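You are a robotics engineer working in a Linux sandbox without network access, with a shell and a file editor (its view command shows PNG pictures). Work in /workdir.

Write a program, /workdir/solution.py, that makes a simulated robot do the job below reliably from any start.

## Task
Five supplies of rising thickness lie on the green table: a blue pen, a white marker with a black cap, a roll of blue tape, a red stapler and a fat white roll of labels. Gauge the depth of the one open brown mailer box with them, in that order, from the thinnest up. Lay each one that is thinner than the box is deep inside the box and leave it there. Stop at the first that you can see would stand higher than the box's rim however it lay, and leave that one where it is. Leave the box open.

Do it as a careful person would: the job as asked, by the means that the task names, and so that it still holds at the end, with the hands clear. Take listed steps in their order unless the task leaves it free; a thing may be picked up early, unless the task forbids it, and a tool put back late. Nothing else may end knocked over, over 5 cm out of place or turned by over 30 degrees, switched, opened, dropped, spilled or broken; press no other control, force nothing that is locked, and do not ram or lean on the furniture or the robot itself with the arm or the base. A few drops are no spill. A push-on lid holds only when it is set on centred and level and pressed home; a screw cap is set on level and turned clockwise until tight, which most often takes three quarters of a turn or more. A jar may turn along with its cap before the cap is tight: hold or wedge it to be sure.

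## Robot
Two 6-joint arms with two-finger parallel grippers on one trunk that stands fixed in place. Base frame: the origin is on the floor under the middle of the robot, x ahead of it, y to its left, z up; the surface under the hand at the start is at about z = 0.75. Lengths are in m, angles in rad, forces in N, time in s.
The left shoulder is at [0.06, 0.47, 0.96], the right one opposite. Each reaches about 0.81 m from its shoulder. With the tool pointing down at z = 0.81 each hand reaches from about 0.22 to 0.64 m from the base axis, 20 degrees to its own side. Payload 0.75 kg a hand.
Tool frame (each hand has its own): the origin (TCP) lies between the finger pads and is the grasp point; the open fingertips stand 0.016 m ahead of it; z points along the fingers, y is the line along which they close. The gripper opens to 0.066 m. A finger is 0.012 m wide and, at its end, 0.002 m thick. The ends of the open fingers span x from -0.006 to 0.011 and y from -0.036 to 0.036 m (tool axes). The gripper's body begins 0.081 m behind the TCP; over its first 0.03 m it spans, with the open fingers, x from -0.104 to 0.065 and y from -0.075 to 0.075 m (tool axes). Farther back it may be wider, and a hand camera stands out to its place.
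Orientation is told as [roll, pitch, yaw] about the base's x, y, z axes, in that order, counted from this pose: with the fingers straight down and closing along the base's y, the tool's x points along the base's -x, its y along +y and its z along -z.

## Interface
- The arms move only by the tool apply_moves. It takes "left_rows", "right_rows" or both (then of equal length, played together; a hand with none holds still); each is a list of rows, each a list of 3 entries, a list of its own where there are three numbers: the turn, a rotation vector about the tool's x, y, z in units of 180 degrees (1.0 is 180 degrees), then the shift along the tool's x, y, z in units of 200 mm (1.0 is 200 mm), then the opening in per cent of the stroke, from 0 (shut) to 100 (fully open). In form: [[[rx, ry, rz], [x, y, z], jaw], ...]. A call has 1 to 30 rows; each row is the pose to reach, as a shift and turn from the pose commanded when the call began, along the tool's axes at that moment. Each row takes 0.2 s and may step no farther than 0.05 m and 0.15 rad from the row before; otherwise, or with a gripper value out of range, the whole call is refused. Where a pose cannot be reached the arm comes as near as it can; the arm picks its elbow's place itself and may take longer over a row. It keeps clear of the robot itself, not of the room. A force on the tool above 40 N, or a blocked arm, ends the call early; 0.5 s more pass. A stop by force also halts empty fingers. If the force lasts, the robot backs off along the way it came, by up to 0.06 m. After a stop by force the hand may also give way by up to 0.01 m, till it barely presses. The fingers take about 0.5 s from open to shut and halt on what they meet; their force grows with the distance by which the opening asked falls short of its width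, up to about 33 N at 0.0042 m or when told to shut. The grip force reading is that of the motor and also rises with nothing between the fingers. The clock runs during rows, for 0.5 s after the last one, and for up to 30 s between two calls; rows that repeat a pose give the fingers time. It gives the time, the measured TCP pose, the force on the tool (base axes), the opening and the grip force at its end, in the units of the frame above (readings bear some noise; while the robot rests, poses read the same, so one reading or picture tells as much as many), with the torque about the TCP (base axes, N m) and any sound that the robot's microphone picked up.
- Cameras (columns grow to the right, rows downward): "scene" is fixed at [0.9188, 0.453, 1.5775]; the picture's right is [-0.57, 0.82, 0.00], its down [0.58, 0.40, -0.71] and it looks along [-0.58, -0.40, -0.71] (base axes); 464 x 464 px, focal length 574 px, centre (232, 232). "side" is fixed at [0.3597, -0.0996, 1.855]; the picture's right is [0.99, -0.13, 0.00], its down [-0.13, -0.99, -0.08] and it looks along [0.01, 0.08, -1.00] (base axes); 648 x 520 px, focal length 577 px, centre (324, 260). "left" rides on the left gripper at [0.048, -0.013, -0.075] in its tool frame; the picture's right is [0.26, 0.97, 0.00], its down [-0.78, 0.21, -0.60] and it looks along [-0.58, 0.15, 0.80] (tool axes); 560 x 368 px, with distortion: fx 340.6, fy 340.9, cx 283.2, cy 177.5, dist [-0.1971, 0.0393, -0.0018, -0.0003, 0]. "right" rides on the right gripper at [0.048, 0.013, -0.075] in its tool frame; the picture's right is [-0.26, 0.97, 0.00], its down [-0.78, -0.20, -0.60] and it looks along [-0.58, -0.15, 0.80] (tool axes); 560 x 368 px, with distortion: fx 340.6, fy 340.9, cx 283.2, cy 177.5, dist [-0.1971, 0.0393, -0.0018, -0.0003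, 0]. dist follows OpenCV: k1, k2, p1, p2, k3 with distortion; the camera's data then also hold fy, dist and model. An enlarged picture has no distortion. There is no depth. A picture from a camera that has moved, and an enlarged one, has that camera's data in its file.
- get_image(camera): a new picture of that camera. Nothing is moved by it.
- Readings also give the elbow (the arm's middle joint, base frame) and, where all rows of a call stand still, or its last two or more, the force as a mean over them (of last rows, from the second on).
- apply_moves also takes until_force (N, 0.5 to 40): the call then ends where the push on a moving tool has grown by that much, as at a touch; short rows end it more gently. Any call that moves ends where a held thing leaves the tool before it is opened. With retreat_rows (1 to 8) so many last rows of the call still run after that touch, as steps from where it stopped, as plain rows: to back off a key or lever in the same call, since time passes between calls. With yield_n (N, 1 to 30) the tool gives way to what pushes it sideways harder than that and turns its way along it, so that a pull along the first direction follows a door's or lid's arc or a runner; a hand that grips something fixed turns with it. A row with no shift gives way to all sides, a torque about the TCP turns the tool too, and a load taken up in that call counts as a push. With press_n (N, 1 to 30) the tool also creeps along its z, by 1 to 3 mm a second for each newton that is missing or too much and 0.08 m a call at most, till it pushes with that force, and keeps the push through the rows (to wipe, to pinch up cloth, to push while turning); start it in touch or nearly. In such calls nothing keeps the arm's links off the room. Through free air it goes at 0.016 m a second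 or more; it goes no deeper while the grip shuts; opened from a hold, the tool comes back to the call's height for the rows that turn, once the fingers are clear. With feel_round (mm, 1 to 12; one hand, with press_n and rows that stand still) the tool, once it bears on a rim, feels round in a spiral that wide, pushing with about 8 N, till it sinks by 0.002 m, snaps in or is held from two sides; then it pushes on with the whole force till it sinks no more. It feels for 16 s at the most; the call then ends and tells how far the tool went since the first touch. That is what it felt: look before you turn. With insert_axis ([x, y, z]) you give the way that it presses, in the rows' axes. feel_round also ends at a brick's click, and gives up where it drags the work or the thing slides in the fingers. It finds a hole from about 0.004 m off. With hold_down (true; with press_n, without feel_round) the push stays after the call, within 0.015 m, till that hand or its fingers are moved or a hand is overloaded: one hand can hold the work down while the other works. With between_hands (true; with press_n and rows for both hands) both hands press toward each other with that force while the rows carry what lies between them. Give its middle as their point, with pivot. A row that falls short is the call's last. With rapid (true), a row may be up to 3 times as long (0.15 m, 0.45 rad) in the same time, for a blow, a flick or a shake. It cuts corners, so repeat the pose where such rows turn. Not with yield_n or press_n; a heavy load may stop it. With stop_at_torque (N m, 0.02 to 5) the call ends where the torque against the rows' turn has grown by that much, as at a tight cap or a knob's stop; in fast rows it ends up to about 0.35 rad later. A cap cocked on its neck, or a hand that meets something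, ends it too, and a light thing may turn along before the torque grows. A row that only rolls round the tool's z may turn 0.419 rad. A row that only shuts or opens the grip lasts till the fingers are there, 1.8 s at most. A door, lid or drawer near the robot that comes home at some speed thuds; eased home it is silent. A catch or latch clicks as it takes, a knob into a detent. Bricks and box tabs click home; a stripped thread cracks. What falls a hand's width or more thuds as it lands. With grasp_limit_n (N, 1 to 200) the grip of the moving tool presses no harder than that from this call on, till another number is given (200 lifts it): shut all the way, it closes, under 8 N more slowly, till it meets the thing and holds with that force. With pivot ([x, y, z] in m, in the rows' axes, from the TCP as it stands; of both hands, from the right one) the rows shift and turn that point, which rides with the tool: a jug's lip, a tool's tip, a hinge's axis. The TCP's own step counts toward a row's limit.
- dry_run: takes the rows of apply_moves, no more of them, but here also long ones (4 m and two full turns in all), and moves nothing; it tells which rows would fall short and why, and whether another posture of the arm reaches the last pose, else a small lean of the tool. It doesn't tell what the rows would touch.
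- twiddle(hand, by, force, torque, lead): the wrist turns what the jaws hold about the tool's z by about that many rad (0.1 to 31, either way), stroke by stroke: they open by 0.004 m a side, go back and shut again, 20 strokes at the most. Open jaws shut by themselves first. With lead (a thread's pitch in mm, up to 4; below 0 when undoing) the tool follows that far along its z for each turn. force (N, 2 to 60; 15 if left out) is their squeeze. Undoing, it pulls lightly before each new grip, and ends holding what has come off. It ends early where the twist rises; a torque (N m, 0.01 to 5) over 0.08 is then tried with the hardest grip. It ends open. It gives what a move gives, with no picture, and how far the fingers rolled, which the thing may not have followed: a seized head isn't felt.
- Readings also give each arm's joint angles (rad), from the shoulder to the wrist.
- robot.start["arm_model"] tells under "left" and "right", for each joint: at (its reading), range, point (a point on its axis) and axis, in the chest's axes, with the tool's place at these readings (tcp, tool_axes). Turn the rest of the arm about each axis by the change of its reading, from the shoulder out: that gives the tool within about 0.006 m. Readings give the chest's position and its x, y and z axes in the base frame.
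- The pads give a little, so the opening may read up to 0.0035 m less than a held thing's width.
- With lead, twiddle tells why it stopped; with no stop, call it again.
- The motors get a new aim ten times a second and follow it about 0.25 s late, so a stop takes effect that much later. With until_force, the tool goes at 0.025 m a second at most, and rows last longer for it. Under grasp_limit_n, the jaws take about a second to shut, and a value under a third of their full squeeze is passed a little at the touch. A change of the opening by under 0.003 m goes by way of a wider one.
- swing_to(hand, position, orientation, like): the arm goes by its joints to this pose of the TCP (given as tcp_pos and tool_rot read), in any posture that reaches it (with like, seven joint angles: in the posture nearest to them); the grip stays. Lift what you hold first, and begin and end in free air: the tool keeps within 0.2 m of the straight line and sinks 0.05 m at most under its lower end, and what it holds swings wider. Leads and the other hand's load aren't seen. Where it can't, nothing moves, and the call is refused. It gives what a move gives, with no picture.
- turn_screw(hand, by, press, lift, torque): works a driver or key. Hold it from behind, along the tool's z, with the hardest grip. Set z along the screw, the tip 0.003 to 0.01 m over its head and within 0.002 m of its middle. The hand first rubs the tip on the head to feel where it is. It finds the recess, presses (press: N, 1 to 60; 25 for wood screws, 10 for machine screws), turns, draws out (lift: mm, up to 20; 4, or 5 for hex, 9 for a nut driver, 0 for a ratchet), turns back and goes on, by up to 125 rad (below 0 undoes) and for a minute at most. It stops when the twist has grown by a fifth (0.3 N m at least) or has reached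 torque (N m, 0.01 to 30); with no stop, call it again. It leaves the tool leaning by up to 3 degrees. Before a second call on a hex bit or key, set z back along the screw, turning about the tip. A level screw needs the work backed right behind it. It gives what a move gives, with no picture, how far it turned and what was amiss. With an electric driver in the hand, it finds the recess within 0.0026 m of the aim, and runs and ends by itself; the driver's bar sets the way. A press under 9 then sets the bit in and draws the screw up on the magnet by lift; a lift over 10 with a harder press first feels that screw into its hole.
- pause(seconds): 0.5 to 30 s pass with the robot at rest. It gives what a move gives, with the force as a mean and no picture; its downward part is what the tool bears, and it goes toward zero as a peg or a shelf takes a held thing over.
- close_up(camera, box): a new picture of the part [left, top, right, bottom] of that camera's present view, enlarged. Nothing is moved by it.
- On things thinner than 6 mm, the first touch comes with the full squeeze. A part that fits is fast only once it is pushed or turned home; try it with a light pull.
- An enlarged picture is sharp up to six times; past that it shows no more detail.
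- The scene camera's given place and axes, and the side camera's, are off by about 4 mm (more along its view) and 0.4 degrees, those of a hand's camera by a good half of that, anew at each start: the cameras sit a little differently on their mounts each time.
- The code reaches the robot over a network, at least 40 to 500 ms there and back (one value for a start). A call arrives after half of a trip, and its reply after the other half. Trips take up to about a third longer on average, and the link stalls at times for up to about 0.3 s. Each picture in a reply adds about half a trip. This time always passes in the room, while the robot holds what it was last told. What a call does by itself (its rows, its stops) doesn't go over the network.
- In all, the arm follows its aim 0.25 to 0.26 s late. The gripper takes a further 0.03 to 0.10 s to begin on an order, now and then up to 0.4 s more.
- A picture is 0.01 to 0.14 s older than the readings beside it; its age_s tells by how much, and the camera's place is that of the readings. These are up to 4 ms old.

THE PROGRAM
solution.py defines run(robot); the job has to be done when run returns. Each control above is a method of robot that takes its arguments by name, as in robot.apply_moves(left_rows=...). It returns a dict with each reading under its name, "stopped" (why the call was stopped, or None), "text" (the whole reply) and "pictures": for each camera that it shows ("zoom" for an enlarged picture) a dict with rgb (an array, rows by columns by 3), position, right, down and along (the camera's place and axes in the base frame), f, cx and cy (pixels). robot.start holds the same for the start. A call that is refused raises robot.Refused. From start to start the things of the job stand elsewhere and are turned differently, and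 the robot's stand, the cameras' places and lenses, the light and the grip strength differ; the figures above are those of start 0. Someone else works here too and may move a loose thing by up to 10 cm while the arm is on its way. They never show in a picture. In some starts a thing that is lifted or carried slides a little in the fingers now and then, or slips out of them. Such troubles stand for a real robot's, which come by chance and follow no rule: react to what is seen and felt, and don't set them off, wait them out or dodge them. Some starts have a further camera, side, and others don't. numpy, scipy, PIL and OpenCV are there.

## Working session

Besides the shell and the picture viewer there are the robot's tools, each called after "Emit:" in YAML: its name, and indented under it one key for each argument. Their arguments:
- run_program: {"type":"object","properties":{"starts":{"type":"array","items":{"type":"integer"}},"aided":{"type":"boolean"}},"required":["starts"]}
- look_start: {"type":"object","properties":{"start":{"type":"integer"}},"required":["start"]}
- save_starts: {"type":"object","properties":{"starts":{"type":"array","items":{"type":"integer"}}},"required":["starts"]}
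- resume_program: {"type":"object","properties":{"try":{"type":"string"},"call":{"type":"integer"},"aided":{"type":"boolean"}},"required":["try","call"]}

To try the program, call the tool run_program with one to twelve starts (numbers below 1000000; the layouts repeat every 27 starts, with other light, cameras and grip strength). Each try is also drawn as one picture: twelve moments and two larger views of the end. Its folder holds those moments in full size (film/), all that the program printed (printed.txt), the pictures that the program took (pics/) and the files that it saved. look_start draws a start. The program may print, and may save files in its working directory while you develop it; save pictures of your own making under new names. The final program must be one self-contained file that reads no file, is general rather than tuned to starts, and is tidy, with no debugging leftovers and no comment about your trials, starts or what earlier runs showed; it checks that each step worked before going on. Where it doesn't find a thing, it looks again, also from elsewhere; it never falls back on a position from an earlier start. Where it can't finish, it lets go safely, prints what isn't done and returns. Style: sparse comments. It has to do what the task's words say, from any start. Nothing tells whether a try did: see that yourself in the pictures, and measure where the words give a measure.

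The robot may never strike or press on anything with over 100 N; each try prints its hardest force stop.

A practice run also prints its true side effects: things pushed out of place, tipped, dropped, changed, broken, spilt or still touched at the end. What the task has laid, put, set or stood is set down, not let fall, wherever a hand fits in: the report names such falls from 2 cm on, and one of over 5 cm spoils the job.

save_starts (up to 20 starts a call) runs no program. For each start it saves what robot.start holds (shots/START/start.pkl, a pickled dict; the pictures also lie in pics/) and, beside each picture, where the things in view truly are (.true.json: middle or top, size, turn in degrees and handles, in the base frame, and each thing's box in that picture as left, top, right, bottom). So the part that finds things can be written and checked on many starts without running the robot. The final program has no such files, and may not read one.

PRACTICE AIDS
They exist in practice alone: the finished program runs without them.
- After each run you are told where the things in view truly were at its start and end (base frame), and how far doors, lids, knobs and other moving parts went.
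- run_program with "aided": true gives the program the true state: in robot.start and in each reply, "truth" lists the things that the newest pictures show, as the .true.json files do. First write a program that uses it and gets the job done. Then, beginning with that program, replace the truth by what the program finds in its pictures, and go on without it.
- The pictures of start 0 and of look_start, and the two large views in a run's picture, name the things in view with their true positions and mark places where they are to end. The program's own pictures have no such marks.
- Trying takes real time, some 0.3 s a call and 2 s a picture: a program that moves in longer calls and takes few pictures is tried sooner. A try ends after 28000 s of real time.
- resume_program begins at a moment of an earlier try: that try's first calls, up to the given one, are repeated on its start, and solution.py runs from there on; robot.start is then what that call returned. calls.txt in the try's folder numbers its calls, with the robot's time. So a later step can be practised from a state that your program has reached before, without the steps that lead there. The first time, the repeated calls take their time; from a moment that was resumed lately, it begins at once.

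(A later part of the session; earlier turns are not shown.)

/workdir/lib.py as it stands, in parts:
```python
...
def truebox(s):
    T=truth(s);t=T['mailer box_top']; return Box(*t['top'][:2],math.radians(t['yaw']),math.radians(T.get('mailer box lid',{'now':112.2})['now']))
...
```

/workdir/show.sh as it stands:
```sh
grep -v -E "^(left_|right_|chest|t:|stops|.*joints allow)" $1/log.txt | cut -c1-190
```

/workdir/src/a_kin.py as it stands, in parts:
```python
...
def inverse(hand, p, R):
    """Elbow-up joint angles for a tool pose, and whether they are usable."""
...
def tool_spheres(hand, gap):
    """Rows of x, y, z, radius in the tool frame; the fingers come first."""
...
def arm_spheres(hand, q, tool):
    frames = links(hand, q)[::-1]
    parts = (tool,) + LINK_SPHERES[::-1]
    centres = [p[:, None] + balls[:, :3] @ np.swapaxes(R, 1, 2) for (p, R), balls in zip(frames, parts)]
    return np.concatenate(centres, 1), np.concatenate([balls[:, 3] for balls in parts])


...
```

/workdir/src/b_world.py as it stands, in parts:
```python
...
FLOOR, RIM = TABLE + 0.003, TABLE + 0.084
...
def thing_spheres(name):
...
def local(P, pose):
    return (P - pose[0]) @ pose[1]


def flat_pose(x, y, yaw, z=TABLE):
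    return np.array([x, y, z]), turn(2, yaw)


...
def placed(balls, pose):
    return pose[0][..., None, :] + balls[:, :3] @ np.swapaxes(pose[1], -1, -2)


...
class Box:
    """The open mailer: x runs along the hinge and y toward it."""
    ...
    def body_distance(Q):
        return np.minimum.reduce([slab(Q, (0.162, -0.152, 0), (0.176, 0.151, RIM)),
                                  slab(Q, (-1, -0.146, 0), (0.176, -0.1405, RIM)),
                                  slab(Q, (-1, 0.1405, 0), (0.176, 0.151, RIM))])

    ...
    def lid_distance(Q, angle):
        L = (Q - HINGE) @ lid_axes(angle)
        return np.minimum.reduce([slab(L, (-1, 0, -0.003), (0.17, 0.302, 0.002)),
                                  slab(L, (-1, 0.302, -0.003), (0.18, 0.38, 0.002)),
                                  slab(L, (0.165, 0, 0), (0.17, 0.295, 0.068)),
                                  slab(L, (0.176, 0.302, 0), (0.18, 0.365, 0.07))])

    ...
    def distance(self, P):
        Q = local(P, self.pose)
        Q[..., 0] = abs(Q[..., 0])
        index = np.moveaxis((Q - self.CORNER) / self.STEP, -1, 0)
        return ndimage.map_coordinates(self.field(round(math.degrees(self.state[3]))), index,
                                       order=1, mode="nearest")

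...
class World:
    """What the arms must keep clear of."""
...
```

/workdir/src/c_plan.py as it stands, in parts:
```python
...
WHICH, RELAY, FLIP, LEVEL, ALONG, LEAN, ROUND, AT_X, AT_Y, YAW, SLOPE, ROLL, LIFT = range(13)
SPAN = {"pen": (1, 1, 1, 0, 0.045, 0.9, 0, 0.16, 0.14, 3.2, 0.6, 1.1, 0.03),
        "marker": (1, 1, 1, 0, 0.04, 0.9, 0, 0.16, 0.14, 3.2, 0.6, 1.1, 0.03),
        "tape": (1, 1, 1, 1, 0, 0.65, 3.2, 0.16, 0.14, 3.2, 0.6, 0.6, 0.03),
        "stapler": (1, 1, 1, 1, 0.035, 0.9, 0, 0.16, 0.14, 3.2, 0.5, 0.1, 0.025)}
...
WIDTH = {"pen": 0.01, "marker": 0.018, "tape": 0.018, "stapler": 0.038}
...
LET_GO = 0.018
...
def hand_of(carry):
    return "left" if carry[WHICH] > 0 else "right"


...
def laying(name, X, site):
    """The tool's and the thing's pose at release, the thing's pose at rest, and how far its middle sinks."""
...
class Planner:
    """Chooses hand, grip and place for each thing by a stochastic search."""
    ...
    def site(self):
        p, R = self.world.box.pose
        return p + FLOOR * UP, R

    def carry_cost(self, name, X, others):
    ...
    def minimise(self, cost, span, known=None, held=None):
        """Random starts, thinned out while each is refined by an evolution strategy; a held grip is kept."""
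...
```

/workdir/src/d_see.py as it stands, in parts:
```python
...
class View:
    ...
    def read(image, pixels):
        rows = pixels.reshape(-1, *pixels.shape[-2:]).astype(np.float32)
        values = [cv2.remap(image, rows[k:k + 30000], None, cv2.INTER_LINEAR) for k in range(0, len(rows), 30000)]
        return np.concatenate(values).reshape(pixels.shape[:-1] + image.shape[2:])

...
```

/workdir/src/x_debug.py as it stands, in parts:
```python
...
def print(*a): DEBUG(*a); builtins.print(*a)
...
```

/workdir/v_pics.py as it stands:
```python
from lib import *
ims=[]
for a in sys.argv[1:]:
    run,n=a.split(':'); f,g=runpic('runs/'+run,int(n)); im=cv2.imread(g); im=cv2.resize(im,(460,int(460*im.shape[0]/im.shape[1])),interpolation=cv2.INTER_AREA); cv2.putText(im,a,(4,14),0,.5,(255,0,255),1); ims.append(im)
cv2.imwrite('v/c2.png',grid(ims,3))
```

```bash
cd /workdir; sed -i 's/^for f in .*/from lib import */; s/^    W=World(); from_truth.*/    W=World(); W.box=truebox(s); W.things={n:flat_pose(.3,0,0) for n in ("pen","tape","stapler")}/' t_hard.py; (timeout 560 python t_hard.py 3 20 > v/h1.txt &) ; timeout 560 python t_hard.py 9 25 > v/h2.txt; sleep 5; cat v/h1.txt v/h2.txt
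```

```text
== 3 [ 0.67 -0.01  1.55  1.96]
as is    pen r wall  14# 1 lid  28#36 fall 70 e 0.54 |tap r wall  37# 6 lid  34#20 fall 70 e 0.66 |sta r wall  30#14 lid  34#22 fall 61 e 0.56 |
fall30   pen r wall  23# 2 lid  38# 7 fall 75 e 0.60 |tap r wall  36# 6 lid  35#20 fall 70 e 0.64 |sta r wall  31#14 lid  32#27 fall 61 e 0.60 |
fall42   pen r wall  25# 2 lid  40#23 fall 75 e 0.57 |tap r wall  36# 6 lid  36#20 fall 71 e 0.63 |sta r wall  32#14 lid  34#22 fall 61 e 0.59 |
L 2cm 12 pen l wall  24# 2 lid  38#28 fall 68 e 0.55 |tap l wall  43#16 lid  49#50 fall 70 e 0.63 |sta l wall  35# 6 lid  49#28 fall 62 e 0.60 |
L 3cm 22 pen l wall  32# 2 lid  47#28 fall 69 e 0.61 |tap l wall  40# 0 lid  54#50 fall 70 e 0.70 |sta l wall  47# 6 lid  53#34 fall 63 e 0.63 |
R 3cm 22 pen r wall  35#12 lid  48#20 fall 69 e 0.60 |tap r wall  38#10 lid  94#21 fall 70 e 0.68 |sta r wall  46#16 lid  55#20 fall 63 e 0.66 |
L rot22  pen l wall  29#13 lid  42#36 fall 70 e 0.60 |tap l wall  44#16 lid  49#28 fall 71 e 0.63 |sta l wall  34# 6 lid  47#28 fall 62 e 0.59 |
L shift  pen l wall  18#11 lid  33#21 fall 71 e 0.61 |tap r wall  37# 6 lid  42#20 fall 71 e 0.66 |sta l wall  27# 4 lid  39#28 fall 62 e 0.61 |
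== 20 [0.65 0.02 1.75 1.96]
as is    pen l wall  24# 2 lid  39#51 fall 69 e 0.63 |tap l wall  44#16 lid  53#28 fall 70 e 0.63 |sta l wall  38# 6 lid  51#28 fall 62 e 0.60 |
fall30   pen l wall  25# 2 lid  38#28 fall 69 e 0.57 |tap l wall  41# 6 lid  36#34 fall 71 e 0.58 |sta l wall  37# 6 lid  50#34 fall 62 e 0.62 |
fall42   pen l wall  26# 2 lid  40#51 fall 68 e 0.59 |tap l wall  44#16 lid  50#51 fall 70 e 0.65 |sta l wall  43# 6 lid  48#51 fall 62 e 0.61 |
L 2cm 12 pen l wall  38# 2 lid  51#28 fall 69 e 0.68 |tap l wall  46#20 lid  56#28 fall 70 e 0.83 |sta l wall  56# 6 lid  59#28 fall 63 e 0.71 |
L 3cm 22 pen l wall  78#14 lid  51#51 fall 69 e 0.62 |tap l wall  43#34 lid  64#29 fall 70 e 0.70 |sta l wall  67#16 lid  71#28 fall 63 e 0.72 |
R 3cm 22 pen r wall  41#14 lid  44#20 fall 69 e 0.61 |tap r wall  45#20 lid  55#20 fall 70 e 0.72 |sta r wall  51#14 lid  54#26 fall 63 e 0.64 |
L rot22  pen l wall  39# 4 lid  58#28 fall 69 e 0.60 |tap l wall  51#28 lid  66#28 fall 70 e 0.92 |sta l wall  58#16 lid  54#28 fall 63 e 0.60 |
L shift  pen l wall  34# 2 lid  50#51 fall 69 e 0.62 |tap l wall  46# 0 lid  59#51 fall 70 e 0.84 |sta l wall  45# 6 lid  53#51 fall 63 e 0.73 |
== 9 [ 0.69 -0.    1.66  2.  ]
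as is    pen l wall  22#12 lid  36#31 fall 74 e 0.56 |tap l wall  28#29 lid  34#50 fall 74 e 0.70 |sta l wall  22# 4 lid  31#35 fall 60 e 0.57 |
fall30   pen l wall  24#12 lid  37#17 fall 75 e 0.60 |tap l wall  36#16 lid  28#50 fall 71 e 0.65 |sta l wall  22# 4 lid  31#35 fall 61 e 0.56 |
fall42   pen l wall  23#12 lid  37#17 fall 75 e 0.58 |tap l wall  29#29 lid  33#36 fall 74 e 0.72 |sta l wall  24# 4 lid  32#30 fall 59 e 0.58 |
L 2cm 12 pen l wall  31#15 lid  45#36 fall 70 e 0.60 |tap l wall  43#16 lid  53#50 fall 70 e 0.67 |sta l wall  35# 6 lid  50#28 fall 62 e 0.61 |
L 3cm 22 pen l wall  30# 2 lid  44#28 fall 69 e 0.59 |tap l wall  43#34 lid  56#50 fall 70 e 0.67 |sta l wall  53# 6 lid  59#28 fall 63 e 0.60 |
R 3cm 22 pen r wall  29#12 lid  44#20 fall 69 e 0.57 |tap r wall  49#20 lid  52#20 fall 70 e 0.66 |sta r wall  39#16 lid  53#26 fall 63 e 0.63 |
L rot22  pen l wall  27#13 lid  42#21 fall 70 e 0.59 |tap l wall  42#16 lid  49#28 fall 70 e 0.61 |sta l wall  34# 6 lid  46#28 fall 62 e 0.58 |
L shift  pen l wall  20# 2 lid  34#28 fall 69 e 0.54 |tap l wall  38#16 lid  47#28 fall 71 e 0.67 |sta l wall  34# 6 lid  42#34 fall 63 e 0.60 |
== 25 [ 0.63 -0.03  1.76  1.96]
as is    pen l wall  26#13 lid  39#36 fall 70 e 0.58 |tap l wall  42#16 lid  47#28 fall 70 e 0.64 |sta l wall  39# 4 lid  49#28 fall 61 e 0.60 |
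fall30   pen l wall  25#13 lid  39#36 fall 70 e 0.58 |tap l wall  42#16 lid  47#28 fall 70 e 0.64 |sta l wall  34# 6 lid  48#34 fall 62 e 0.60 |
fall42   pen l wall  29#15 lid  44#21 fall 70 e 0.59 |tap l wall  43#16 lid  48#28 fall 70 e 0.63 |sta l wall  37# 6 lid  48#34 fall 60 e 0.60 |
L 2cm 12 pen l wall  34# 2 lid  49#28 fall 68 e 0.60 |tap l wall  46#16 lid  62#28 fall 70 e 0.97 |sta l wall  57# 6 lid  55#28 fall 63 e 0.63 |
L 3cm 22 pen l wall  37#14 lid  53#29 fall 69 e 0.60 |tap l wall  46# 0 lid  61#50 fall 70 e 0.94 |sta l wall  47# 2 lid  94#28 fall 62 e 0.60 |
R 3cm 22 pen r wall  46#14 lid  55#26 fall 69 e 0.73 |tap r wall  38#10 lid  57#49 fall 70 e 1.03 |sta r wall  44#16 lid  66#26 fall 63 e 0.61 |
L rot22  pen l wall  31# 2 lid  49#28 fall 70 e 0.61 |tap l wall  38#34 lid  54#28 fall 70 e 0.70 |sta l wall  43#16 lid  54#28 fall 61 e 0.60 |
L shift  pen l wall  34# 2 lid  48#28 fall 69 e 0.59 |tap l wall  42#34 lid  58#51 fall 70 e 0.66 |sta l wall  40# 6 lid  54#34 fall 62 e 0.67 |
```

```bash
cd /workdir; cat > t_hard.py <<'E'
from lib import *
import lib
rng=np.random.default_rng(0)
def rep(W,P,n,X):
    h=hand_of(X); tool,pose,rest,fall=laying(n,X,P.site()); q,ok=inverse(h,*tool)
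    C,r=arm_spheres(h,q[None],tool_spheres(h,WIDTH[n]+LET_GO)); Q=local(C[0],W.box.pose); Q[:,0]=abs(Q[:,0])
    a=Box.body_distance(Q)-r; b=Box.lid_distance(Q,W.box.state[3])-r
    B=thing_spheres(n); Ct=placed(B,pose); gap=(Ct[:,2]-B[:,3]).min()-FLOOR; tw=(W.box.distance(Ct)-B[:,3]).min()
    return f'{n[:3]} {h[0]} w{a.min()*1e3:3.0f}#{a.argmin():2d} l{b.min()*1e3:3.0f}#{b.argmin():2d} t{tw*1e3:3.0f} sink{fall*1e3:3.0f} gap{gap*1e3:3.0f} e{q[2]:.2f} ln{X[LEAN]:5.2f} al{X[ALONG]*1e3:3.0f} sl{X[SLOPE]:5.2f}|'
for s in [int(a) for a in sys.argv[1:]]:
    W=World(); W.clutter=np.ones(W.SHAPE); W.box=truebox(s); W.things={n:flat_pose(.3,0,0) for n in ("pen","tape","stapler")}
    st=W.box.state.copy(); P=Planner(W,rng); print('==',s,st)
    for tag,F,lift,d in [('as is',.014,.008,(0,0,0)),('s30 g8',.03,.008,(0,0,0)),('s45 g8',.045,.008,(0,0,0)),('s60 g8',.06,.008,(0,0,0)),('s45 g25',.045,.025,(0,0,0)),('L2 12',.014,.008,(-.02,.01,.21)),('pull4',.014,.008,(-.04,0,0)),('pullL4',.014,.008,(-.033,.022,0))]:
        lib.FALL=F
        W.box=Box(*(st+np.r_[d,0])); out=f'{tag:8s}'
        for n in ('pen','tape','stapler'):
            span=np.array(SPAN[n],float); span[LIFT]=lift; span[ALONG]*=1.25 if n=='pen' else 1; span[SLOPE]=.8
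            def cost(X): X[:,RELAY]=1; return P.carry_cost(n,X,{})
            X,v=min((P.minimise(cost,span) for _ in range(2)),key=lambda a:a[1]); out+=rep(W,P,n,X)
        print(out,flush=True)
E
(timeout 560 python t_hard.py 3 20 > v/h1.txt &) ; timeout 560 python t_hard.py 9 25 > v/h2.txt; sleep 5; cat v/h1.txt v/h2.txt
```

```text
== 3 [ 0.67  -0.006  1.553  1.958]
as is   pen r w  0#18 l 13#38 t 30 sink 14 gap  6 e0.64 ln 0.71 al 33 sl-0.13|tap r w  2#24 l 16#22 t 25 sink 15 gap  3 e0.69 ln 0.62 al  0 sl 0.04|sta r w  6#16 l 20#22 t 23 sink 12 gap  8 e0.68 ln 0.82 al 15 sl-0.09|
s30 g8  pen r w 12# 9 l 27#23 t 24 sink 34 gap  2 e0.62 ln 0.18 al 56 sl-0.62|tap r w 11#24 l 25#20 t 37 sink 30 gap  5 e0.74 ln 0.42 al  0 sl 0.40|sta r w 11#32 l 24#37 t 19 sink 30 gap  9 e0.71 ln 0.49 al -0 sl 0.40|
s45 g8  pen r w 16# 7 l 30#36 t 41 sink 41 gap  2 e0.67 ln 0.28 al 51 sl-0.79|tap r w 16#24 l 30#20 t 43 sink 45 gap 13 e0.75 ln 0.15 al  0 sl 0.76|sta r w 17#16 l 30#37 t 22 sink 45 gap 10 e0.71 ln-0.23 al  8 sl-0.75|
s60 g8  pen r w 19#21 l 33#36 t 58 sink 50 gap 10 e0.69 ln 0.12 al 53 sl-0.80|tap r w 14#24 l 28#42 t 50 sink 45 gap 11 e0.78 ln 0.15 al  0 sl 0.79|sta r w 17#16 l 31#22 t 23 sink 55 gap 18 e0.75 ln-0.20 al  4 sl-0.80|
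s45 g25 pen r w 17#21 l 31#25 t 45 sink 44 gap  5 e0.64 ln-0.30 al-44 sl 0.80|tap r w 15#24 l 29#20 t 31 sink 45 gap 17 e0.74 ln 0.30 al  0 sl 0.58|sta r w 16#16 l 29#37 t 22 sink 45 gap 10 e0.72 ln-0.20 al  5 sl-0.75|
L2 12   pen l w 11#36 l 25#50 t 38 sink 14 gap  1 e0.83 ln 0.64 al-23 sl 0.20|tap l w 14#37 l 29#50 t 44 sink 14 gap  3 e0.78 ln-0.63 al  0 sl-0.08|sta l w 19#24 l 33#30 t 26 sink 12 gap  3 e0.71 ln 0.81 al  9 sl-0.16|
pull4   pen r w  8#32 l 23#48 t 23 sink 14 gap  1 e0.78 ln-0.43 al  5 sl-0.20|tap r w 14#24 l 29#48 t 38 sink 14 gap  3 e0.79 ln 0.58 al  0 sl 0.12|sta r w 18#32 l 32#22 t 24 sink 11 gap  4 e0.71 ln 0.79 al  7 sl-0.14|
pullL4  pen r w  6#32 l 20#22 t 35 sink 14 gap  5 e0.67 ln-0.68 al-31 sl 0.14|tap r w 11#32 l 25#47 t 36 sink 14 gap  3 e0.75 ln 0.64 al  0 sl 0.09|sta r w 15#32 l 28#37 t 29 sink 12 gap  6 e0.68 ln 0.81 al 14 sl-0.11|
== 20 [0.65  0.023 1.745 1.958]
as is   pen l w 11#38 l 26#50 t 41 sink 14 gap  1 e0.85 ln-0.63 al 22 sl-0.20|tap l w 15#32 l 29#50 t 45 sink 14 gap  3 e0.78 ln-0.65 al  0 sl-0.06|sta l w 21# 8 l 35#30 t 25 sink 13 gap  3 e0.69 ln 0.79 al  7 sl-0.17|
s30 g8  pen l w 18#35 l 32#30 t 24 sink 30 gap  2 e0.74 ln 0.24 al-17 sl 0.44|tap l w 20#35 l 34#50 t 49 sink 29 gap  5 e0.80 ln-0.30 al  0 sl-0.43|sta l w 25#24 l 39#28 t 24 sink 25 gap  6 e0.74 ln-0.32 al -1 sl-0.37|
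s45 g8  pen l w 26#24 l 41#28 t 28 sink 44 gap  2 e0.73 ln-0.02 al-12 sl 0.69|tap l w 24#30 l 38#50 t 54 sink 39 gap  8 e0.77 ln-0.04 al  0 sl-0.71|sta l w 25# 6 l 39#28 t 24 sink 28 gap  6 e0.74 ln 0.27 al  2 sl 0.41|
s60 g8  pen l w 27# 6 l 41#28 t 30 sink 47 gap  2 e0.72 ln 0.07 al 12 sl-0.74|tap l w 28#32 l 43#28 t 45 sink 43 gap 13 e0.74 ln-0.00 al  0 sl-0.71|sta l w 28#34 l 42#28 t 24 sink 38 gap  8 e0.71 ln-0.07 al  1 sl-0.60|
s45 g25 pen l w 26#24 l 40#50 t 27 sink 43 gap  2 e0.72 ln-0.00 al-13 sl 0.68|tap l w 26#30 l 40#28 t 46 sink 39 gap  7 e0.73 ln 0.11 al  0 sl-0.80|sta l w 25#24 l 39#28 t 25 sink 26 gap  6 e0.73 ln-0.29 al -3 sl-0.39|
L2 12   pen l w 27#36 l 41#50 t 68 sink  5 gap  0 e0.88 ln 0.59 al -3 sl 0.07|tap l w 29#36 l 43#50 t 27 sink  9 gap  2 e0.88 ln 0.65 al  0 sl 0.11|sta l w 30#34 l 44#28 t 23 sink  1 gap  1 e0.73 ln-0.38 al -7 sl 0.00|
pull4   pen l w 21#38 l 35#51 t 58 sink 11 gap  1 e0.87 ln 0.56 al-12 sl 0.16|tap l w 24#29 l 38#51 t 36 sink 13 gap  3 e0.88 ln 0.65 al  0 sl 0.17|sta l w 25#24 l 40#28 t 25 sink  4 gap  2 e0.74 ln 0.46 al  4 sl 0.04|
pullL4  pen l w 20#38 l 35#51 t 59 sink 10 gap  1 e0.89 ln-0.55 al 10 sl-0.15|tap l w 22#24 l 37#30 t 31 sink 11 gap  2 e0.73 ln 0.47 al  0 sl 0.00|sta l w 26#34 l 40#28 t 25 sink  3 gap  1 e0.74 ln-0.46 al -4 sl-0.04|
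== 9 [ 0.685 -0.004  1.658  1.997]
as is   pen l w -4#36 l 10#38 t 33 sink 14 gap  1 e0.67 ln 0.85 al 41 sl-0.21|tap l w  2#32 l 17#38 t 26 sink 16 gap  3 e0.68 ln-0.59 al  0 sl-0.13|sta l w  3# 6 l 17#37 t 23 sink 13 gap  5 e0.61 ln 0.85 al 19 sl-0.14|
s30 g8  pen l w  8#19 l 22#36 t 34 sink 36 gap  4 e0.68 ln 0.08 al-55 sl 0.59|tap l w  9#32 l 23#40 t 34 sink 30 gap  5 e0.71 ln-0.39 al  0 sl-0.44|sta l w  8# 6 l 22#37 t 20 sink 30 gap  8 e0.68 ln-0.47 al -3 sl-0.42|
s45 g8  pen l w 14#17 l 29#33 t 45 sink 44 gap  6 e0.68 ln 0.22 al 51 sl-0.80|tap l w 14#32 l 28#28 t 41 sink 44 gap 10 e0.71 ln-0.12 al  0 sl-0.80|sta l w 13# 6 l 27#30 t 21 sink 45 gap 10 e0.73 ln 0.27 al -7 sl 0.75|
s60 g8  pen l w 16#17 l 30#50 t 45 sink 48 gap  9 e0.70 ln-0.20 al-55 sl 0.80|tap l w 15#32 l 28#28 t 44 sink 46 gap 13 e0.72 ln-0.14 al  0 sl-0.80|sta l w 16# 6 l 30#30 t 22 sink 54 gap 17 e0.71 ln 0.21 al -4 sl 0.80|
s45 g25 pen l w 15#17 l 29#50 t 44 sink 44 gap  6 e0.66 ln 0.25 al 54 sl-0.79|tap l w 15#32 l 29#28 t 38 sink 45 gap 17 e0.71 ln-0.33 al  0 sl-0.60|sta l w 14# 6 l 27#30 t 22 sink 45 gap  9 e0.71 ln 0.24 al -8 sl 0.76|
L2 12   pen l w 12#36 l 26#41 t 43 sink 14 gap  1 e0.80 ln 0.62 al-18 sl 0.20|tap l w 16#32 l 31#50 t 40 sink 14 gap  3 e0.76 ln-0.56 al  0 sl-0.11|sta l w 20#24 l 35#30 t 25 sink 12 gap  4 e0.71 ln 0.80 al  5 sl-0.15|
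pull4   pen l w  5#37 l 19#50 t 24 sink 14 gap  1 e0.76 ln-0.49 al  6 sl-0.20|tap l w 11#32 l 25#50 t 32 sink 14 gap  3 e0.79 ln-0.64 al  0 sl-0.11|sta l w 13#24 l 27#30 t 26 sink 13 gap  4 e0.76 ln-0.62 al  5 sl-0.16|
pullL4  pen l w  5#37 l 19#38 t 24 sink 14 gap  3 e0.76 ln-0.52 al  7 sl-0.16|tap l w 11#32 l 25#50 t 34 sink 14 gap  3 e0.81 ln-0.64 al  0 sl-0.11|sta l w 14#24 l 28#30 t 28 sink 14 gap  4 e0.76 ln 0.60 al -4 sl 0.17|
== 25 [ 0.633 -0.034  1.763  1.958]
as is   pen l w  9#24 l 23#50 t 22 sink 14 gap  1 e0.73 ln-0.43 al  7 sl-0.20|tap l w 14#32 l 28#50 t 38 sink 14 gap  3 e0.78 ln-0.60 al  0 sl-0.11|sta l w 18#24 l 32#30 t 24 sink 12 gap  4 e0.71 ln 0.81 al  9 sl-0.15|
s30 g8  pen l w 16#35 l 30#30 t 26 sink 30 gap  2 e0.76 ln-0.28 al 14 sl-0.44|tap l w 19#35 l 33#50 t 50 sink 29 gap  5 e0.79 ln-0.38 al  0 sl-0.39|sta l w 23#35 l 37#30 t 23 sink 27 gap  7 e0.73 ln-0.36 al -1 sl-0.37|
s45 g8  pen l w 24#24 l 38#30 t 28 sink 45 gap  2 e0.73 ln 0.03 al-14 sl 0.70|tap l w 24#30 l 38#28 t 44 sink 39 gap  6 e0.74 ln 0.07 al  0 sl-0.79|sta l w 24# 6 l 38#28 t 24 sink 32 gap  8 e0.74 ln-0.29 al -2 sl-0.46|
s60 g8  pen l w 25# 6 l 39#28 t 33 sink 50 gap  2 e0.75 ln 0.06 al  8 sl-0.80|tap l w 27#30 l 41#50 t 44 sink 44 gap 13 e0.75 ln-0.05 al  0 sl-0.71|sta l w 29#34 l 43#28 t 25 sink 46 gap 10 e0.69 ln-0.06 al -1 sl 0.78|
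s45 g25 pen l w 22#24 l 36#30 t 26 sink 42 gap  3 e0.74 ln-0.11 al 15 sl-0.63|tap l w 27#30 l 41#28 t 39 sink 43 gap 21 e0.76 ln-0.35 al  0 sl-0.41|sta l w 25#34 l 38#28 t 24 sink 32 gap  8 e0.74 ln-0.29 al -1 sl-0.46|
L2 12   pen l w 22#38 l 37#50 t 66 sink  8 gap  1 e0.86 ln 0.61 al -4 sl 0.11|tap l w 27#29 l 41#50 t 51 sink 13 gap  3 e0.88 ln 0.65 al  0 sl 0.16|sta l w 27#24 l 41#28 t 24 sink  3 gap  2 e0.73 ln 0.44 al  7 sl 0.02|
pull4   pen l w 19#38 l 34#50 t 57 sink 13 gap  1 e0.86 ln-0.57 al 12 sl-0.19|tap l w 22#36 l 37#50 t 55 sink 14 gap  3 e0.88 ln 0.65 al  0 sl 0.18|sta l w 25#34 l 39#30 t 25 sink  6 gap  2 e0.73 ln 0.59 al  3 sl-0.07|
pullL4  pen l w 20#38 l 34#50 t 62 sink 11 gap  1 e0.86 ln-0.57 al  6 sl-0.16|tap l w 25#36 l 39#50 t 47 sink 14 gap  3 e0.87 ln 0.65 al  0 sl 0.18|sta l w 25#34 l 39#28 t 25 sink  4 gap  1 e0.74 ln 0.56 al  3 sl-0.05|
```

```bash
cd /workdir; sh show.sh runs/014_start3 | grep -v -E "spot|lower" | cut -c1-200 | sed -n 38,110p
```

```text
  follow pen [ 0.1 -5.6  0.1 -1.8] 0.7 0.71 | err [-6. -3.] -3 tilt 0 z [0.75, 0.76]
go left room [  47.   24.   84. 1012.] ends [73. 98.] len 669 True
      [41 side t=78 cpu=25]
      [42 scene t=78 cpu=25]
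box [ 0.674 -0.005] [ 88.7 112.2] 0.0789 0.57 False | err [4. 1.] -0.3 lid 112.2
   plan stapler [-0.813 -1.     0.535  0.06  -0.01   0.7    0.    -0.106  0.02   2.536  0.196  0.007 -0.   ] 12.48
   plan tape [ 0.769 -1.     0.653 -0.731  0.    -0.609  2.054  0.13   0.02  -2.731 -0.101  0.328 -0.007] 13.25
   plan marker [-0.323 -1.     0.932  0.     0.027  0.817  0.    -0.101  0.063  2.483 -0.219 -0.229 -0.02 ] 17.23
   plan pen [-0.164 -1.    -0.599  0.    -0.036 -0.84   0.    -0.133  0.01  -0.54   0.181 -0.313  0.002] 17.66
go right room [  43.   38.   89. 1012.] ends [101.  69.] len 756 True
      [44 right t=92 cpu=35]
  follow pen [13.9 33.5 -4.1  5.5] 0.58 1.0 | err [16. 40.] -5 tilt 0 z [0.75, 0.76]
Trying again: the pen has moved.
go right room [  45.   86.   89. 1012.] ends [ 45. 101.] len 693 True
      [47 side t=98 cpu=35]
      [48 scene t=98 cpu=36]
box [ 0.674 -0.005] [ 88.8 112.3] 0.0793 0.57 False | err [4. 1.] -0.2 lid 112.2
   plan stapler [-0.813 -1.     0.535  0.06  -0.011  0.704  0.    -0.105  0.021  2.547  0.195  0.001 -0.014] 12.27
   plan tape [ 0.769 -1.     0.653 -0.731  0.    -0.609  2.054  0.13   0.02  -2.731 -0.101  0.328 -0.007] 13.38
   plan marker [-0.349 -0.289  0.939  0.     0.024  0.804  0.    -0.102  0.066  2.497 -0.219 -0.226 -0.   ] 17.55
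   plan pen [-0.164 -1.    -0.599  0.    -0.036 -0.84   0.    -0.133  0.01  -0.54   0.181 -0.313  0.002] 17.31
go right room [  43.   38.   89. 1012.] ends [101.  69.] len 753 True
      [50 right t=112 cpu=45]
  follow pen [15.4  8.3 -3.8  8.4] 0.53 1.0 | err [18. 15.] -4 tilt 0 z [0.75, 0.76]
   relaxed [ 1.3  3.9 14.6] [-1.5, -5.3, 0.3]
  width 0.0456 short 14.4
Trying again: the fingers did not get the pen.
go right room [  45.   73.   92. 1012.] ends [ 46. 101.] len 723 True
      [58 side t=123 cpu=46]
      [59 scene t=123 cpu=46]
box [ 0.674 -0.006] [ 88.8 112.3] 0.0789 0.57 False | err [4. 0.] -0.2 lid 112.2
   plan stapler [-0.813 -1.     0.535  0.06  -0.011  0.704  0.    -0.105  0.021  2.547  0.195  0.001 -0.014] 11.98
   plan tape [ 0.769 -1.     0.653 -0.731  0.    -0.609  2.054  0.13   0.02  -2.731 -0.101  0.328 -0.007] 13.41
   plan marker [-0.349 -1.     0.939  0.     0.024  0.804  0.    -0.102  0.066  2.497 -0.219 -0.226 -0.   ] 17.54
   plan pen [-0.164  1.    -0.599  0.    -0.033 -0.856  0.    -0.133  0.012 -0.52   0.211 -0.312 -0.002] 18.29
   relay pen [0.808 0.    0.99  0.    0.    0.    0.    0.003 0.182 0.739 0.    0.    0.   ] 0.51
go left room [  47.   40.  109. 1012.] ends [98. 76.] len 567 True
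      [61 left t=135 cpu=55]
  follow pen [-4.  -9.6 -1.8  0.1] 0.84 0.86 | err [-1. -3.] -2 tilt 0 z [0.75, 0.76]
   relaxed [-0.1 -1.1  1.1] [-3.2, 4.8, 1.1]
  width 0.0086 short 1.3
      [72 left t=145 cpu=55]
   in hand [ 1.32  2.03  0.69  0.01 -0.01] [0.16 0.4  0.41 0.41 0.41 0.72 0.76 0.75 0.76 0.75 0.29 0.29 0.29 0.29 0.17]
  lay at [0.363 0.182 0.739 0.75 ] fall 0.0
go left room [21. 40. 71. 69.] ends [79. 21.] len 237 True
      [75 side t=150 cpu=55]
      [76 scene t=150 cpu=55]
box [ 0.674 -0.005] [ 88.8 112.3] 0.0789 0.57 False | err [4. 1.] -0.2 lid 112.2
      [77 left t=150 cpu=56]
   in hand [-0.82 -0.2  -0.52  0.01  0.  ] [-0.06  0.11  0.18  0.16  0.25  0.56  0.71  0.71  0.66  0.43  0.27  0.09  0.15  0.14  0.08]
  swing 0.01 0.71 planned slope 0.0 | err [-5. -2.] -3 tilt 3 z [0.848, 0.861]
go left room [21. 34. 71. 63.] ends [21. 46.] len 108 True
   relaxed [ 2.9 -0.3  0.7] [-6.5, 6.0, -1.4]
      [87 left t=162 cpu=57]
  before release 0.0091 | err [-7. -1.] -2 tilt 3 z [0.75, 0.761]
      [90 left t=165 cpu=57]
  follow pen [ 4.6 -1.6 -0.1  0.3] 0.86 0.86 | err [-2. -3.] -2 tilt 0 z [0.75, 0.76]
go left room [  46.   23.   74. 1012.] ends [49. 98.] len 627 True
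      [92 side t=169 cpu=57]
      [93 scene t=169 cpu=57]
box [ 0.674 -0.005] [ 88.8 112.3] 0.0788 0.57 False | err [4. 1.] -0.2 lid 112.2
   plan stapler [-0.813 -1.     0.535  0.06  -0.011  0.711  0.    -0.104  0.023  2.555  0.194 -0.004 -0.01 ] 12.31
   plan tape [ 0.734 -0.749  0.374  0.392  0.    -0.65   1.801  0.13   0.023 -2.683 -0.051  0.27  -0.014] 12.74
   plan marker [-0.912 -0.19   0.897  0.     0.015  0.809  0.    -0.1    0.067 -3.781 -0.22  -0.237 -0.002] 17.65
   plan pen [-0.164 -1.    -0.599  0.    -0.033 -0.856  0.    -0.133  0.012 -0.52   0.211 -0.312 -0.002] 17.04
go right room [  46.   38.   90. 1012.] ends [101.  58.] len 813 True
      [95 right t=182 cpu=66]
  follow pen [ 24.6 -14.2  -1.2  -9.6] 0.71 0.89 | err [27. -7.] -1 tilt 0 z [0.75, 0.76]
   relaxed [2.6 1.6 2. ] [3.7, 15.5, -3.7]
  width 0.0102 short 2.0
      [106 right t=194 cpu=66]
   in hand [ 7.42 -2.95 -1.57  0.01 -0.  ] [-0.03 -0.03 -0.03  0.14  0.47  0.61  0.63  0.66  0.62  0.67  0.63  0.64  0.55 -0.19 -0.18]
  lay at [ 0.712 -0.086  0.963  0.753] fall 0.014
```

View /workdir/runs/014_start3/film.png

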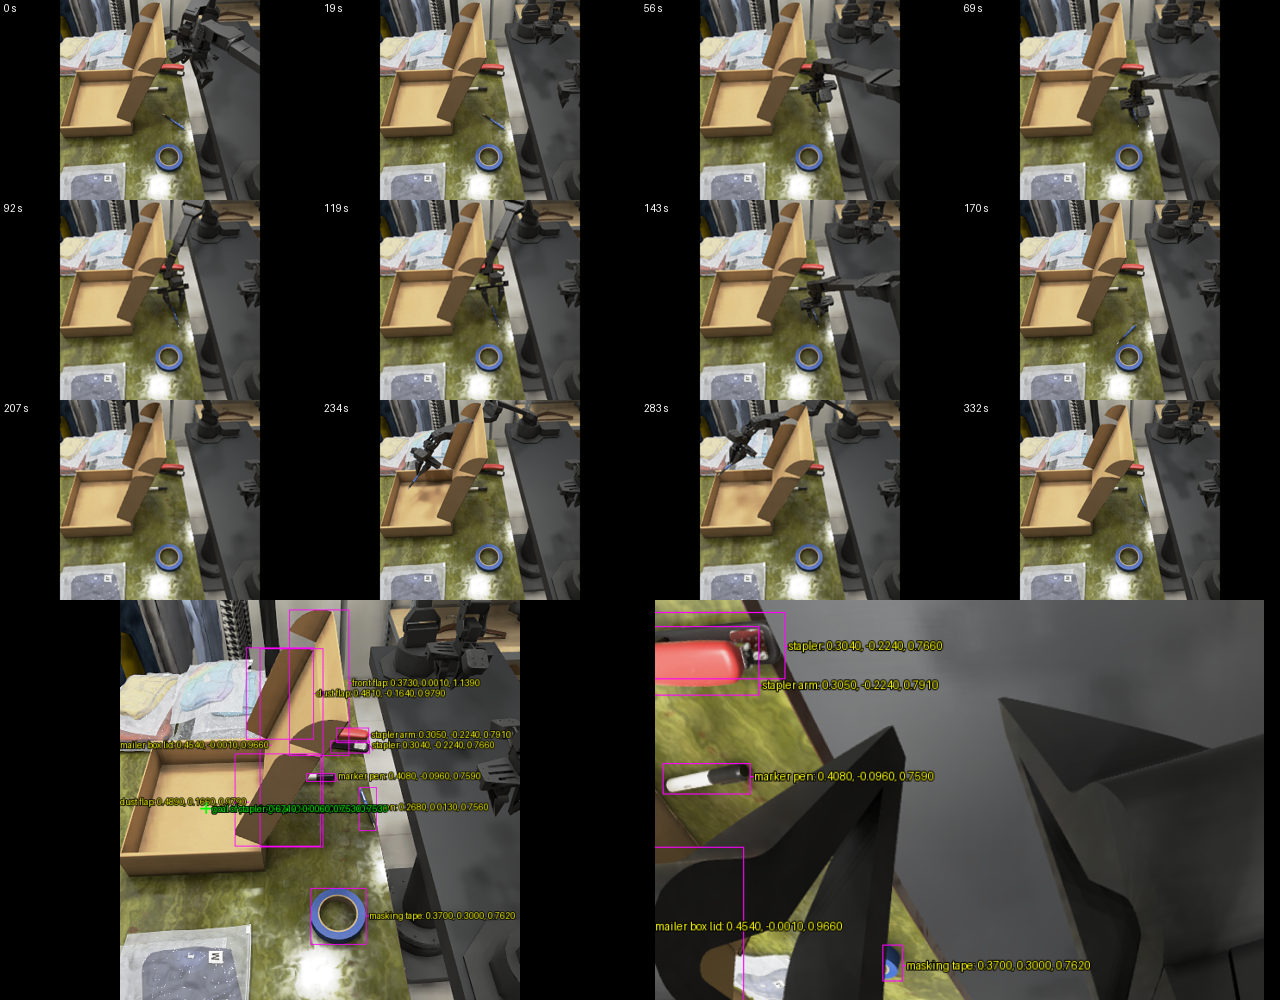

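```bash
cd /workdir; awk '/lay at \[ 0.712/{f=1} f' runs/014_start3/log.txt | grep -E -v "^left_|^chest|spot|^ +\[" | cut -c1-220 | head -90
```

```text
  lay at [ 0.712 -0.086  0.963  0.753] fall 0.014
go right room [14. 37. 86.  8.] ends [70. 14.] len 1266 True
box [ 0.672 -0.004] [ 88.3 112.4] 0.08 0.51 False | err [2. 2.] -0.7 lid 112.8
   in hand [ 1.95 -0.62 -1.1   0.11 -0.  ] [-0.01 -0.1  -0.08 -0.06 -0.06  0.13  0.29  0.29  0.3   0.02 -0.01 -0.1  -0.1  -0.09 -0.11]
  swing 0.11 0.3 planned slope 0.21 | err [14.  6.] 2 tilt 79 z [0.837, 0.893]
go right room [  1.  35. 106.   8.] ends [14.  1.] len 183 True
STOP t: 217.8
right_tcp_pos: [0.7036, -0.1293, 0.9305]
right_tool_rot: [-0.387, -0.728, 1.181]
right_contact_force: [20.1, 8.2, 2.4]
right_torque: [0.08, 0.14, -0.02]
right_gripper_width: 0.0089
right_gripper_force: 26.7
right_joint angles: [0.452, 1.011, 0.0, 0.564, 0.185, 0.777, -0.66]
right_elbow: [0.3174, -0.3444, 1.0682]
right joints allow a turn about the tool's z of: [3.665, -2.269]
stops so far: 1, the hardest at 40 N
stopped in row 10 (right hand): the force on the tool passed its limit at 40 N (the readings are from after the stop); the commanded pose is now the measured one
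Trying again: the right arm halted (stopped in row 10 (right hand): the force on the tool passed its limit at 40 N (the readings are from after the stop); the commanded pose is now the measured one).
   plan pen [-0.164  0.    -0.599  0.    -0.033 -0.856  0.    -0.133  0.012 -0.518  0.209 -0.308 -0.027] 18.06
  lay at [ 0.711 -0.086  0.967  0.753] fall 0.014
go right room [ 14.  97. 107.   8.] ends [34. 14.] len 90 True
box [ 0.672 -0.004] [ 88.4 112.4] 0.08 0.51 False | err [2. 2.] -0.6 lid 112.9
   in hand [2.43 0.02 0.6  0.03 0.  ] [-0.09 -0.09 -0.1  -0.07 -0.06  0.05  0.31  0.29  0.31  0.29  0.02 -0.11 -0.12 -0.1  -0.11]
  swing 0.03 0.31 planned slope 0.21 | err [12.  7.] 2 tilt 79 z [0.836, 0.893]
go right room [  1.  35. 106.   8.] ends [14.  1.] len 174 True
STOP t: 227.3
right_tcp_pos: [0.6911, -0.1215, 0.9049]
right_tool_rot: [-0.38, -0.656, 1.227]
right_contact_force: [-12.3, -6.4, -1.8]
right_torque: [0.26, -0.32, -0.07]
right_gripper_width: 0.0089
right_gripper_force: 26.6
right_joint angles: [0.473, 1.028, 0.0, 0.581, 0.162, 0.801, -0.693]
right_elbow: [0.3155, -0.3404, 1.0623]
right joints allow a turn about the tool's z of: [3.665, -2.269]
stops so far: 2, the hardest at 40 N
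stopped in row 8 (right hand): the force on the tool passed its limit at 40 N (the readings are from after the stop); the commanded pose is now the measured one
Trying again: the right arm halted (stopped in row 8 (right hand): the force on the tool passed its limit at 40 N (the readings are from after the stop); the commanded pose is now the measured one).
   plan pen [-0.164  0.    -0.599  0.    -0.033 -0.856  0.    -0.133  0.012 -0.518  0.209 -0.308 -0.027] 19.56
  lay at [ 0.711 -0.086  0.967  0.753] fall 0.014
go right room [ 14.  97. 107.   8.] ends [21. 14.] len 105 True
box [0.673 0.003] [ 88.6 112.5] 0.0792 0.5 False | err [3. 9.] -0.4 lid 112.9
   in hand [ 2.43 -0.92 -0.86  0.12  0.01] [ 0.01 -0.1  -0.07 -0.05  0.02  0.13  0.31  0.31  0.32  0.01  0.02 -0.1  -0.1  -0.08 -0.09]
  swing 0.12 0.32 planned slope 0.21 | err [15.  9.] 2 tilt 78 z [0.827, 0.886]
go right room [  1.  35. 106.   8.] ends [14.  1.] len 198 True
   lower 14 pos [-0.1  0.9 18.9] [-12.7, -7.9, 10.3]
   lower 11 pos [ 0.3  1.8 18.8] [-18.7, -9.9, 12.2]
   lower 8 pos [ 0.7  2.2 18.4] [-26.5, -14.6, 13.7]
   relaxed [-0.1  2.6 19.9] [32.2, 16.8, -8.1]
Trying again: the pen met something before it was down.
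   relay pen [-0.164  0.    -0.599  0.    -0.033 -0.856  0.    -0.063  0.128  0.723  0.     0.     0.   ] 0.27
  lay at [0.359 0.183 0.723 0.75 ] fall 0.001
go right room [ 6. 67. 91.  6.] ends [ 6. 70.] len 951 True
STOP t: 258.0
right_tcp_pos: [0.5922, -0.051, 1.2378]
right_tool_rot: [-0.562, -1.23, 1.365]
right_contact_force: [-25.2, -19.8, -17.2]
right_torque: [0.18, -0.26, -0.01]
right_gripper_width: 0.0089
right_gripper_force: 26.6
right_joint angles: [0.625, 0.555, 0.0, 0.639, 0.234, 0.682, -0.414]
right_elbow: [0.2285, -0.3484, 1.1837]
right joints allow a turn about the tool's z of: [3.491, -2.618]
stops so far: 3, the hardest at 40 N
stopped in row 22 (right hand): the force on the tool passed its limit at 40 N (the readings are from after the stop); the commanded pose is now the measured one
Trying again: the right arm halted (stopped in row 22 (right hand): the force on the tool passed its limit at 40 N (the readings are from after the stop); the commanded pose is now the measured one).
   plan pen [-0.164  0.    -0.599  0.    -0.033 -0.856  0.    -0.133  0.013 -0.513  0.209 -0.307 -0.003] 21.07
  lay at [ 0.711 -0.086  0.972  0.753] fall 0.014
go right room [ 15.  98. 107.   8.] ends [48. 15.] len 312 True
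box [0.675 0.007] [ 88.5 116.3] 0.0775 0.43 True | err [ 4. 13.] -0.5 lid 116.3
Trying again: the box has moved.
   plan pen [-0.164  0.    -0.599  0.    -0.033 -0.856  0.    -0.133  0.017 -0.521  0.209 -0.315  0.   ] 21.83
  lay at [ 0.708 -0.074  0.958  0.753] fall 0.014
go right room [ 15.  98. 107.   8.] ends [15. 19.] len 102 True
STOP t: 270.6
right_tcp_pos: [0.6857, -0.1158, 0.8968]
right_tool_rot: [-0.373, -0.643, 1.241]
right_contact_force: [15.7, 7.6, 3.0]
right_torque: [0.01, 0.15, -0.01]
right_gripper_width: 0.0089
right_gripper_force: 26.7
right_joint angles: [0.482, 1.033, 0.0, 0.592, 0.166, 0.801, -0.705]
right_elbow: [0.3163, -0.3375, 1.0626]
right joints allow a turn about the tool's z of: [3.665, -2.269]
stops so far: 4, the hardest at 40 N
stopped in row 6 (right hand): the force on the tool passed its limit at 40 N (the readings are from after the stop); the commanded pose is now the measured one
Trying again: the right arm halted (stopped in row 6 (right hand): the force on the tool passed its limit at 40 N (the readings are from after the stop); the commanded pose is now the measured one).
   relay pen [-0.164  0.    -0.599  0.    -0.033 -0.856  0.    -0.049  0.116  1.742  0.     0.     0.   ] 0.27
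  lay at [0.297 0.197 1.742 0.75 ] fall 0.001
```

```bash
cd /workdir; cat > t_hover.py <<'E'
import sys,re,glob
# lists the hand pictures taken at the hover over the box
for run in sys.argv[1:]:
    L=open(f'runs/{run}/log.txt').read().split('\n'); boxed=False; out=[]
    for i,l in enumerate(L):
        if 'lay at' in l: boxed='0.753]' in l
        if l.startswith('  swing') and boxed:
            m=re.search(r'\[(\d+) (left|right)',L[i-2]); out.append(f'{run}:{m.group(1)}')
    print(*out)
E
python v_pics.py $(python t_hover.py 014_start9 014_start25 014_start17) 014_start3:112 2>&1 | tail -1; python t_hover.py 014_start9 014_start25 014_start17 014_start3;  python v_pics.py $(python t_hover.py 014_start9 014_start25 014_start17 014_start3 | tr ' ' '\n' | head -12)
```

```text
014_start9:24
014_start25:26 014_start25:76 014_start25:85 014_start25:162 014_start25:231 014_start25:298
014_start17:97 014_start17:160 014_start17:223 014_start17:288
014_start3:112 014_start3:118 014_start3:124
```

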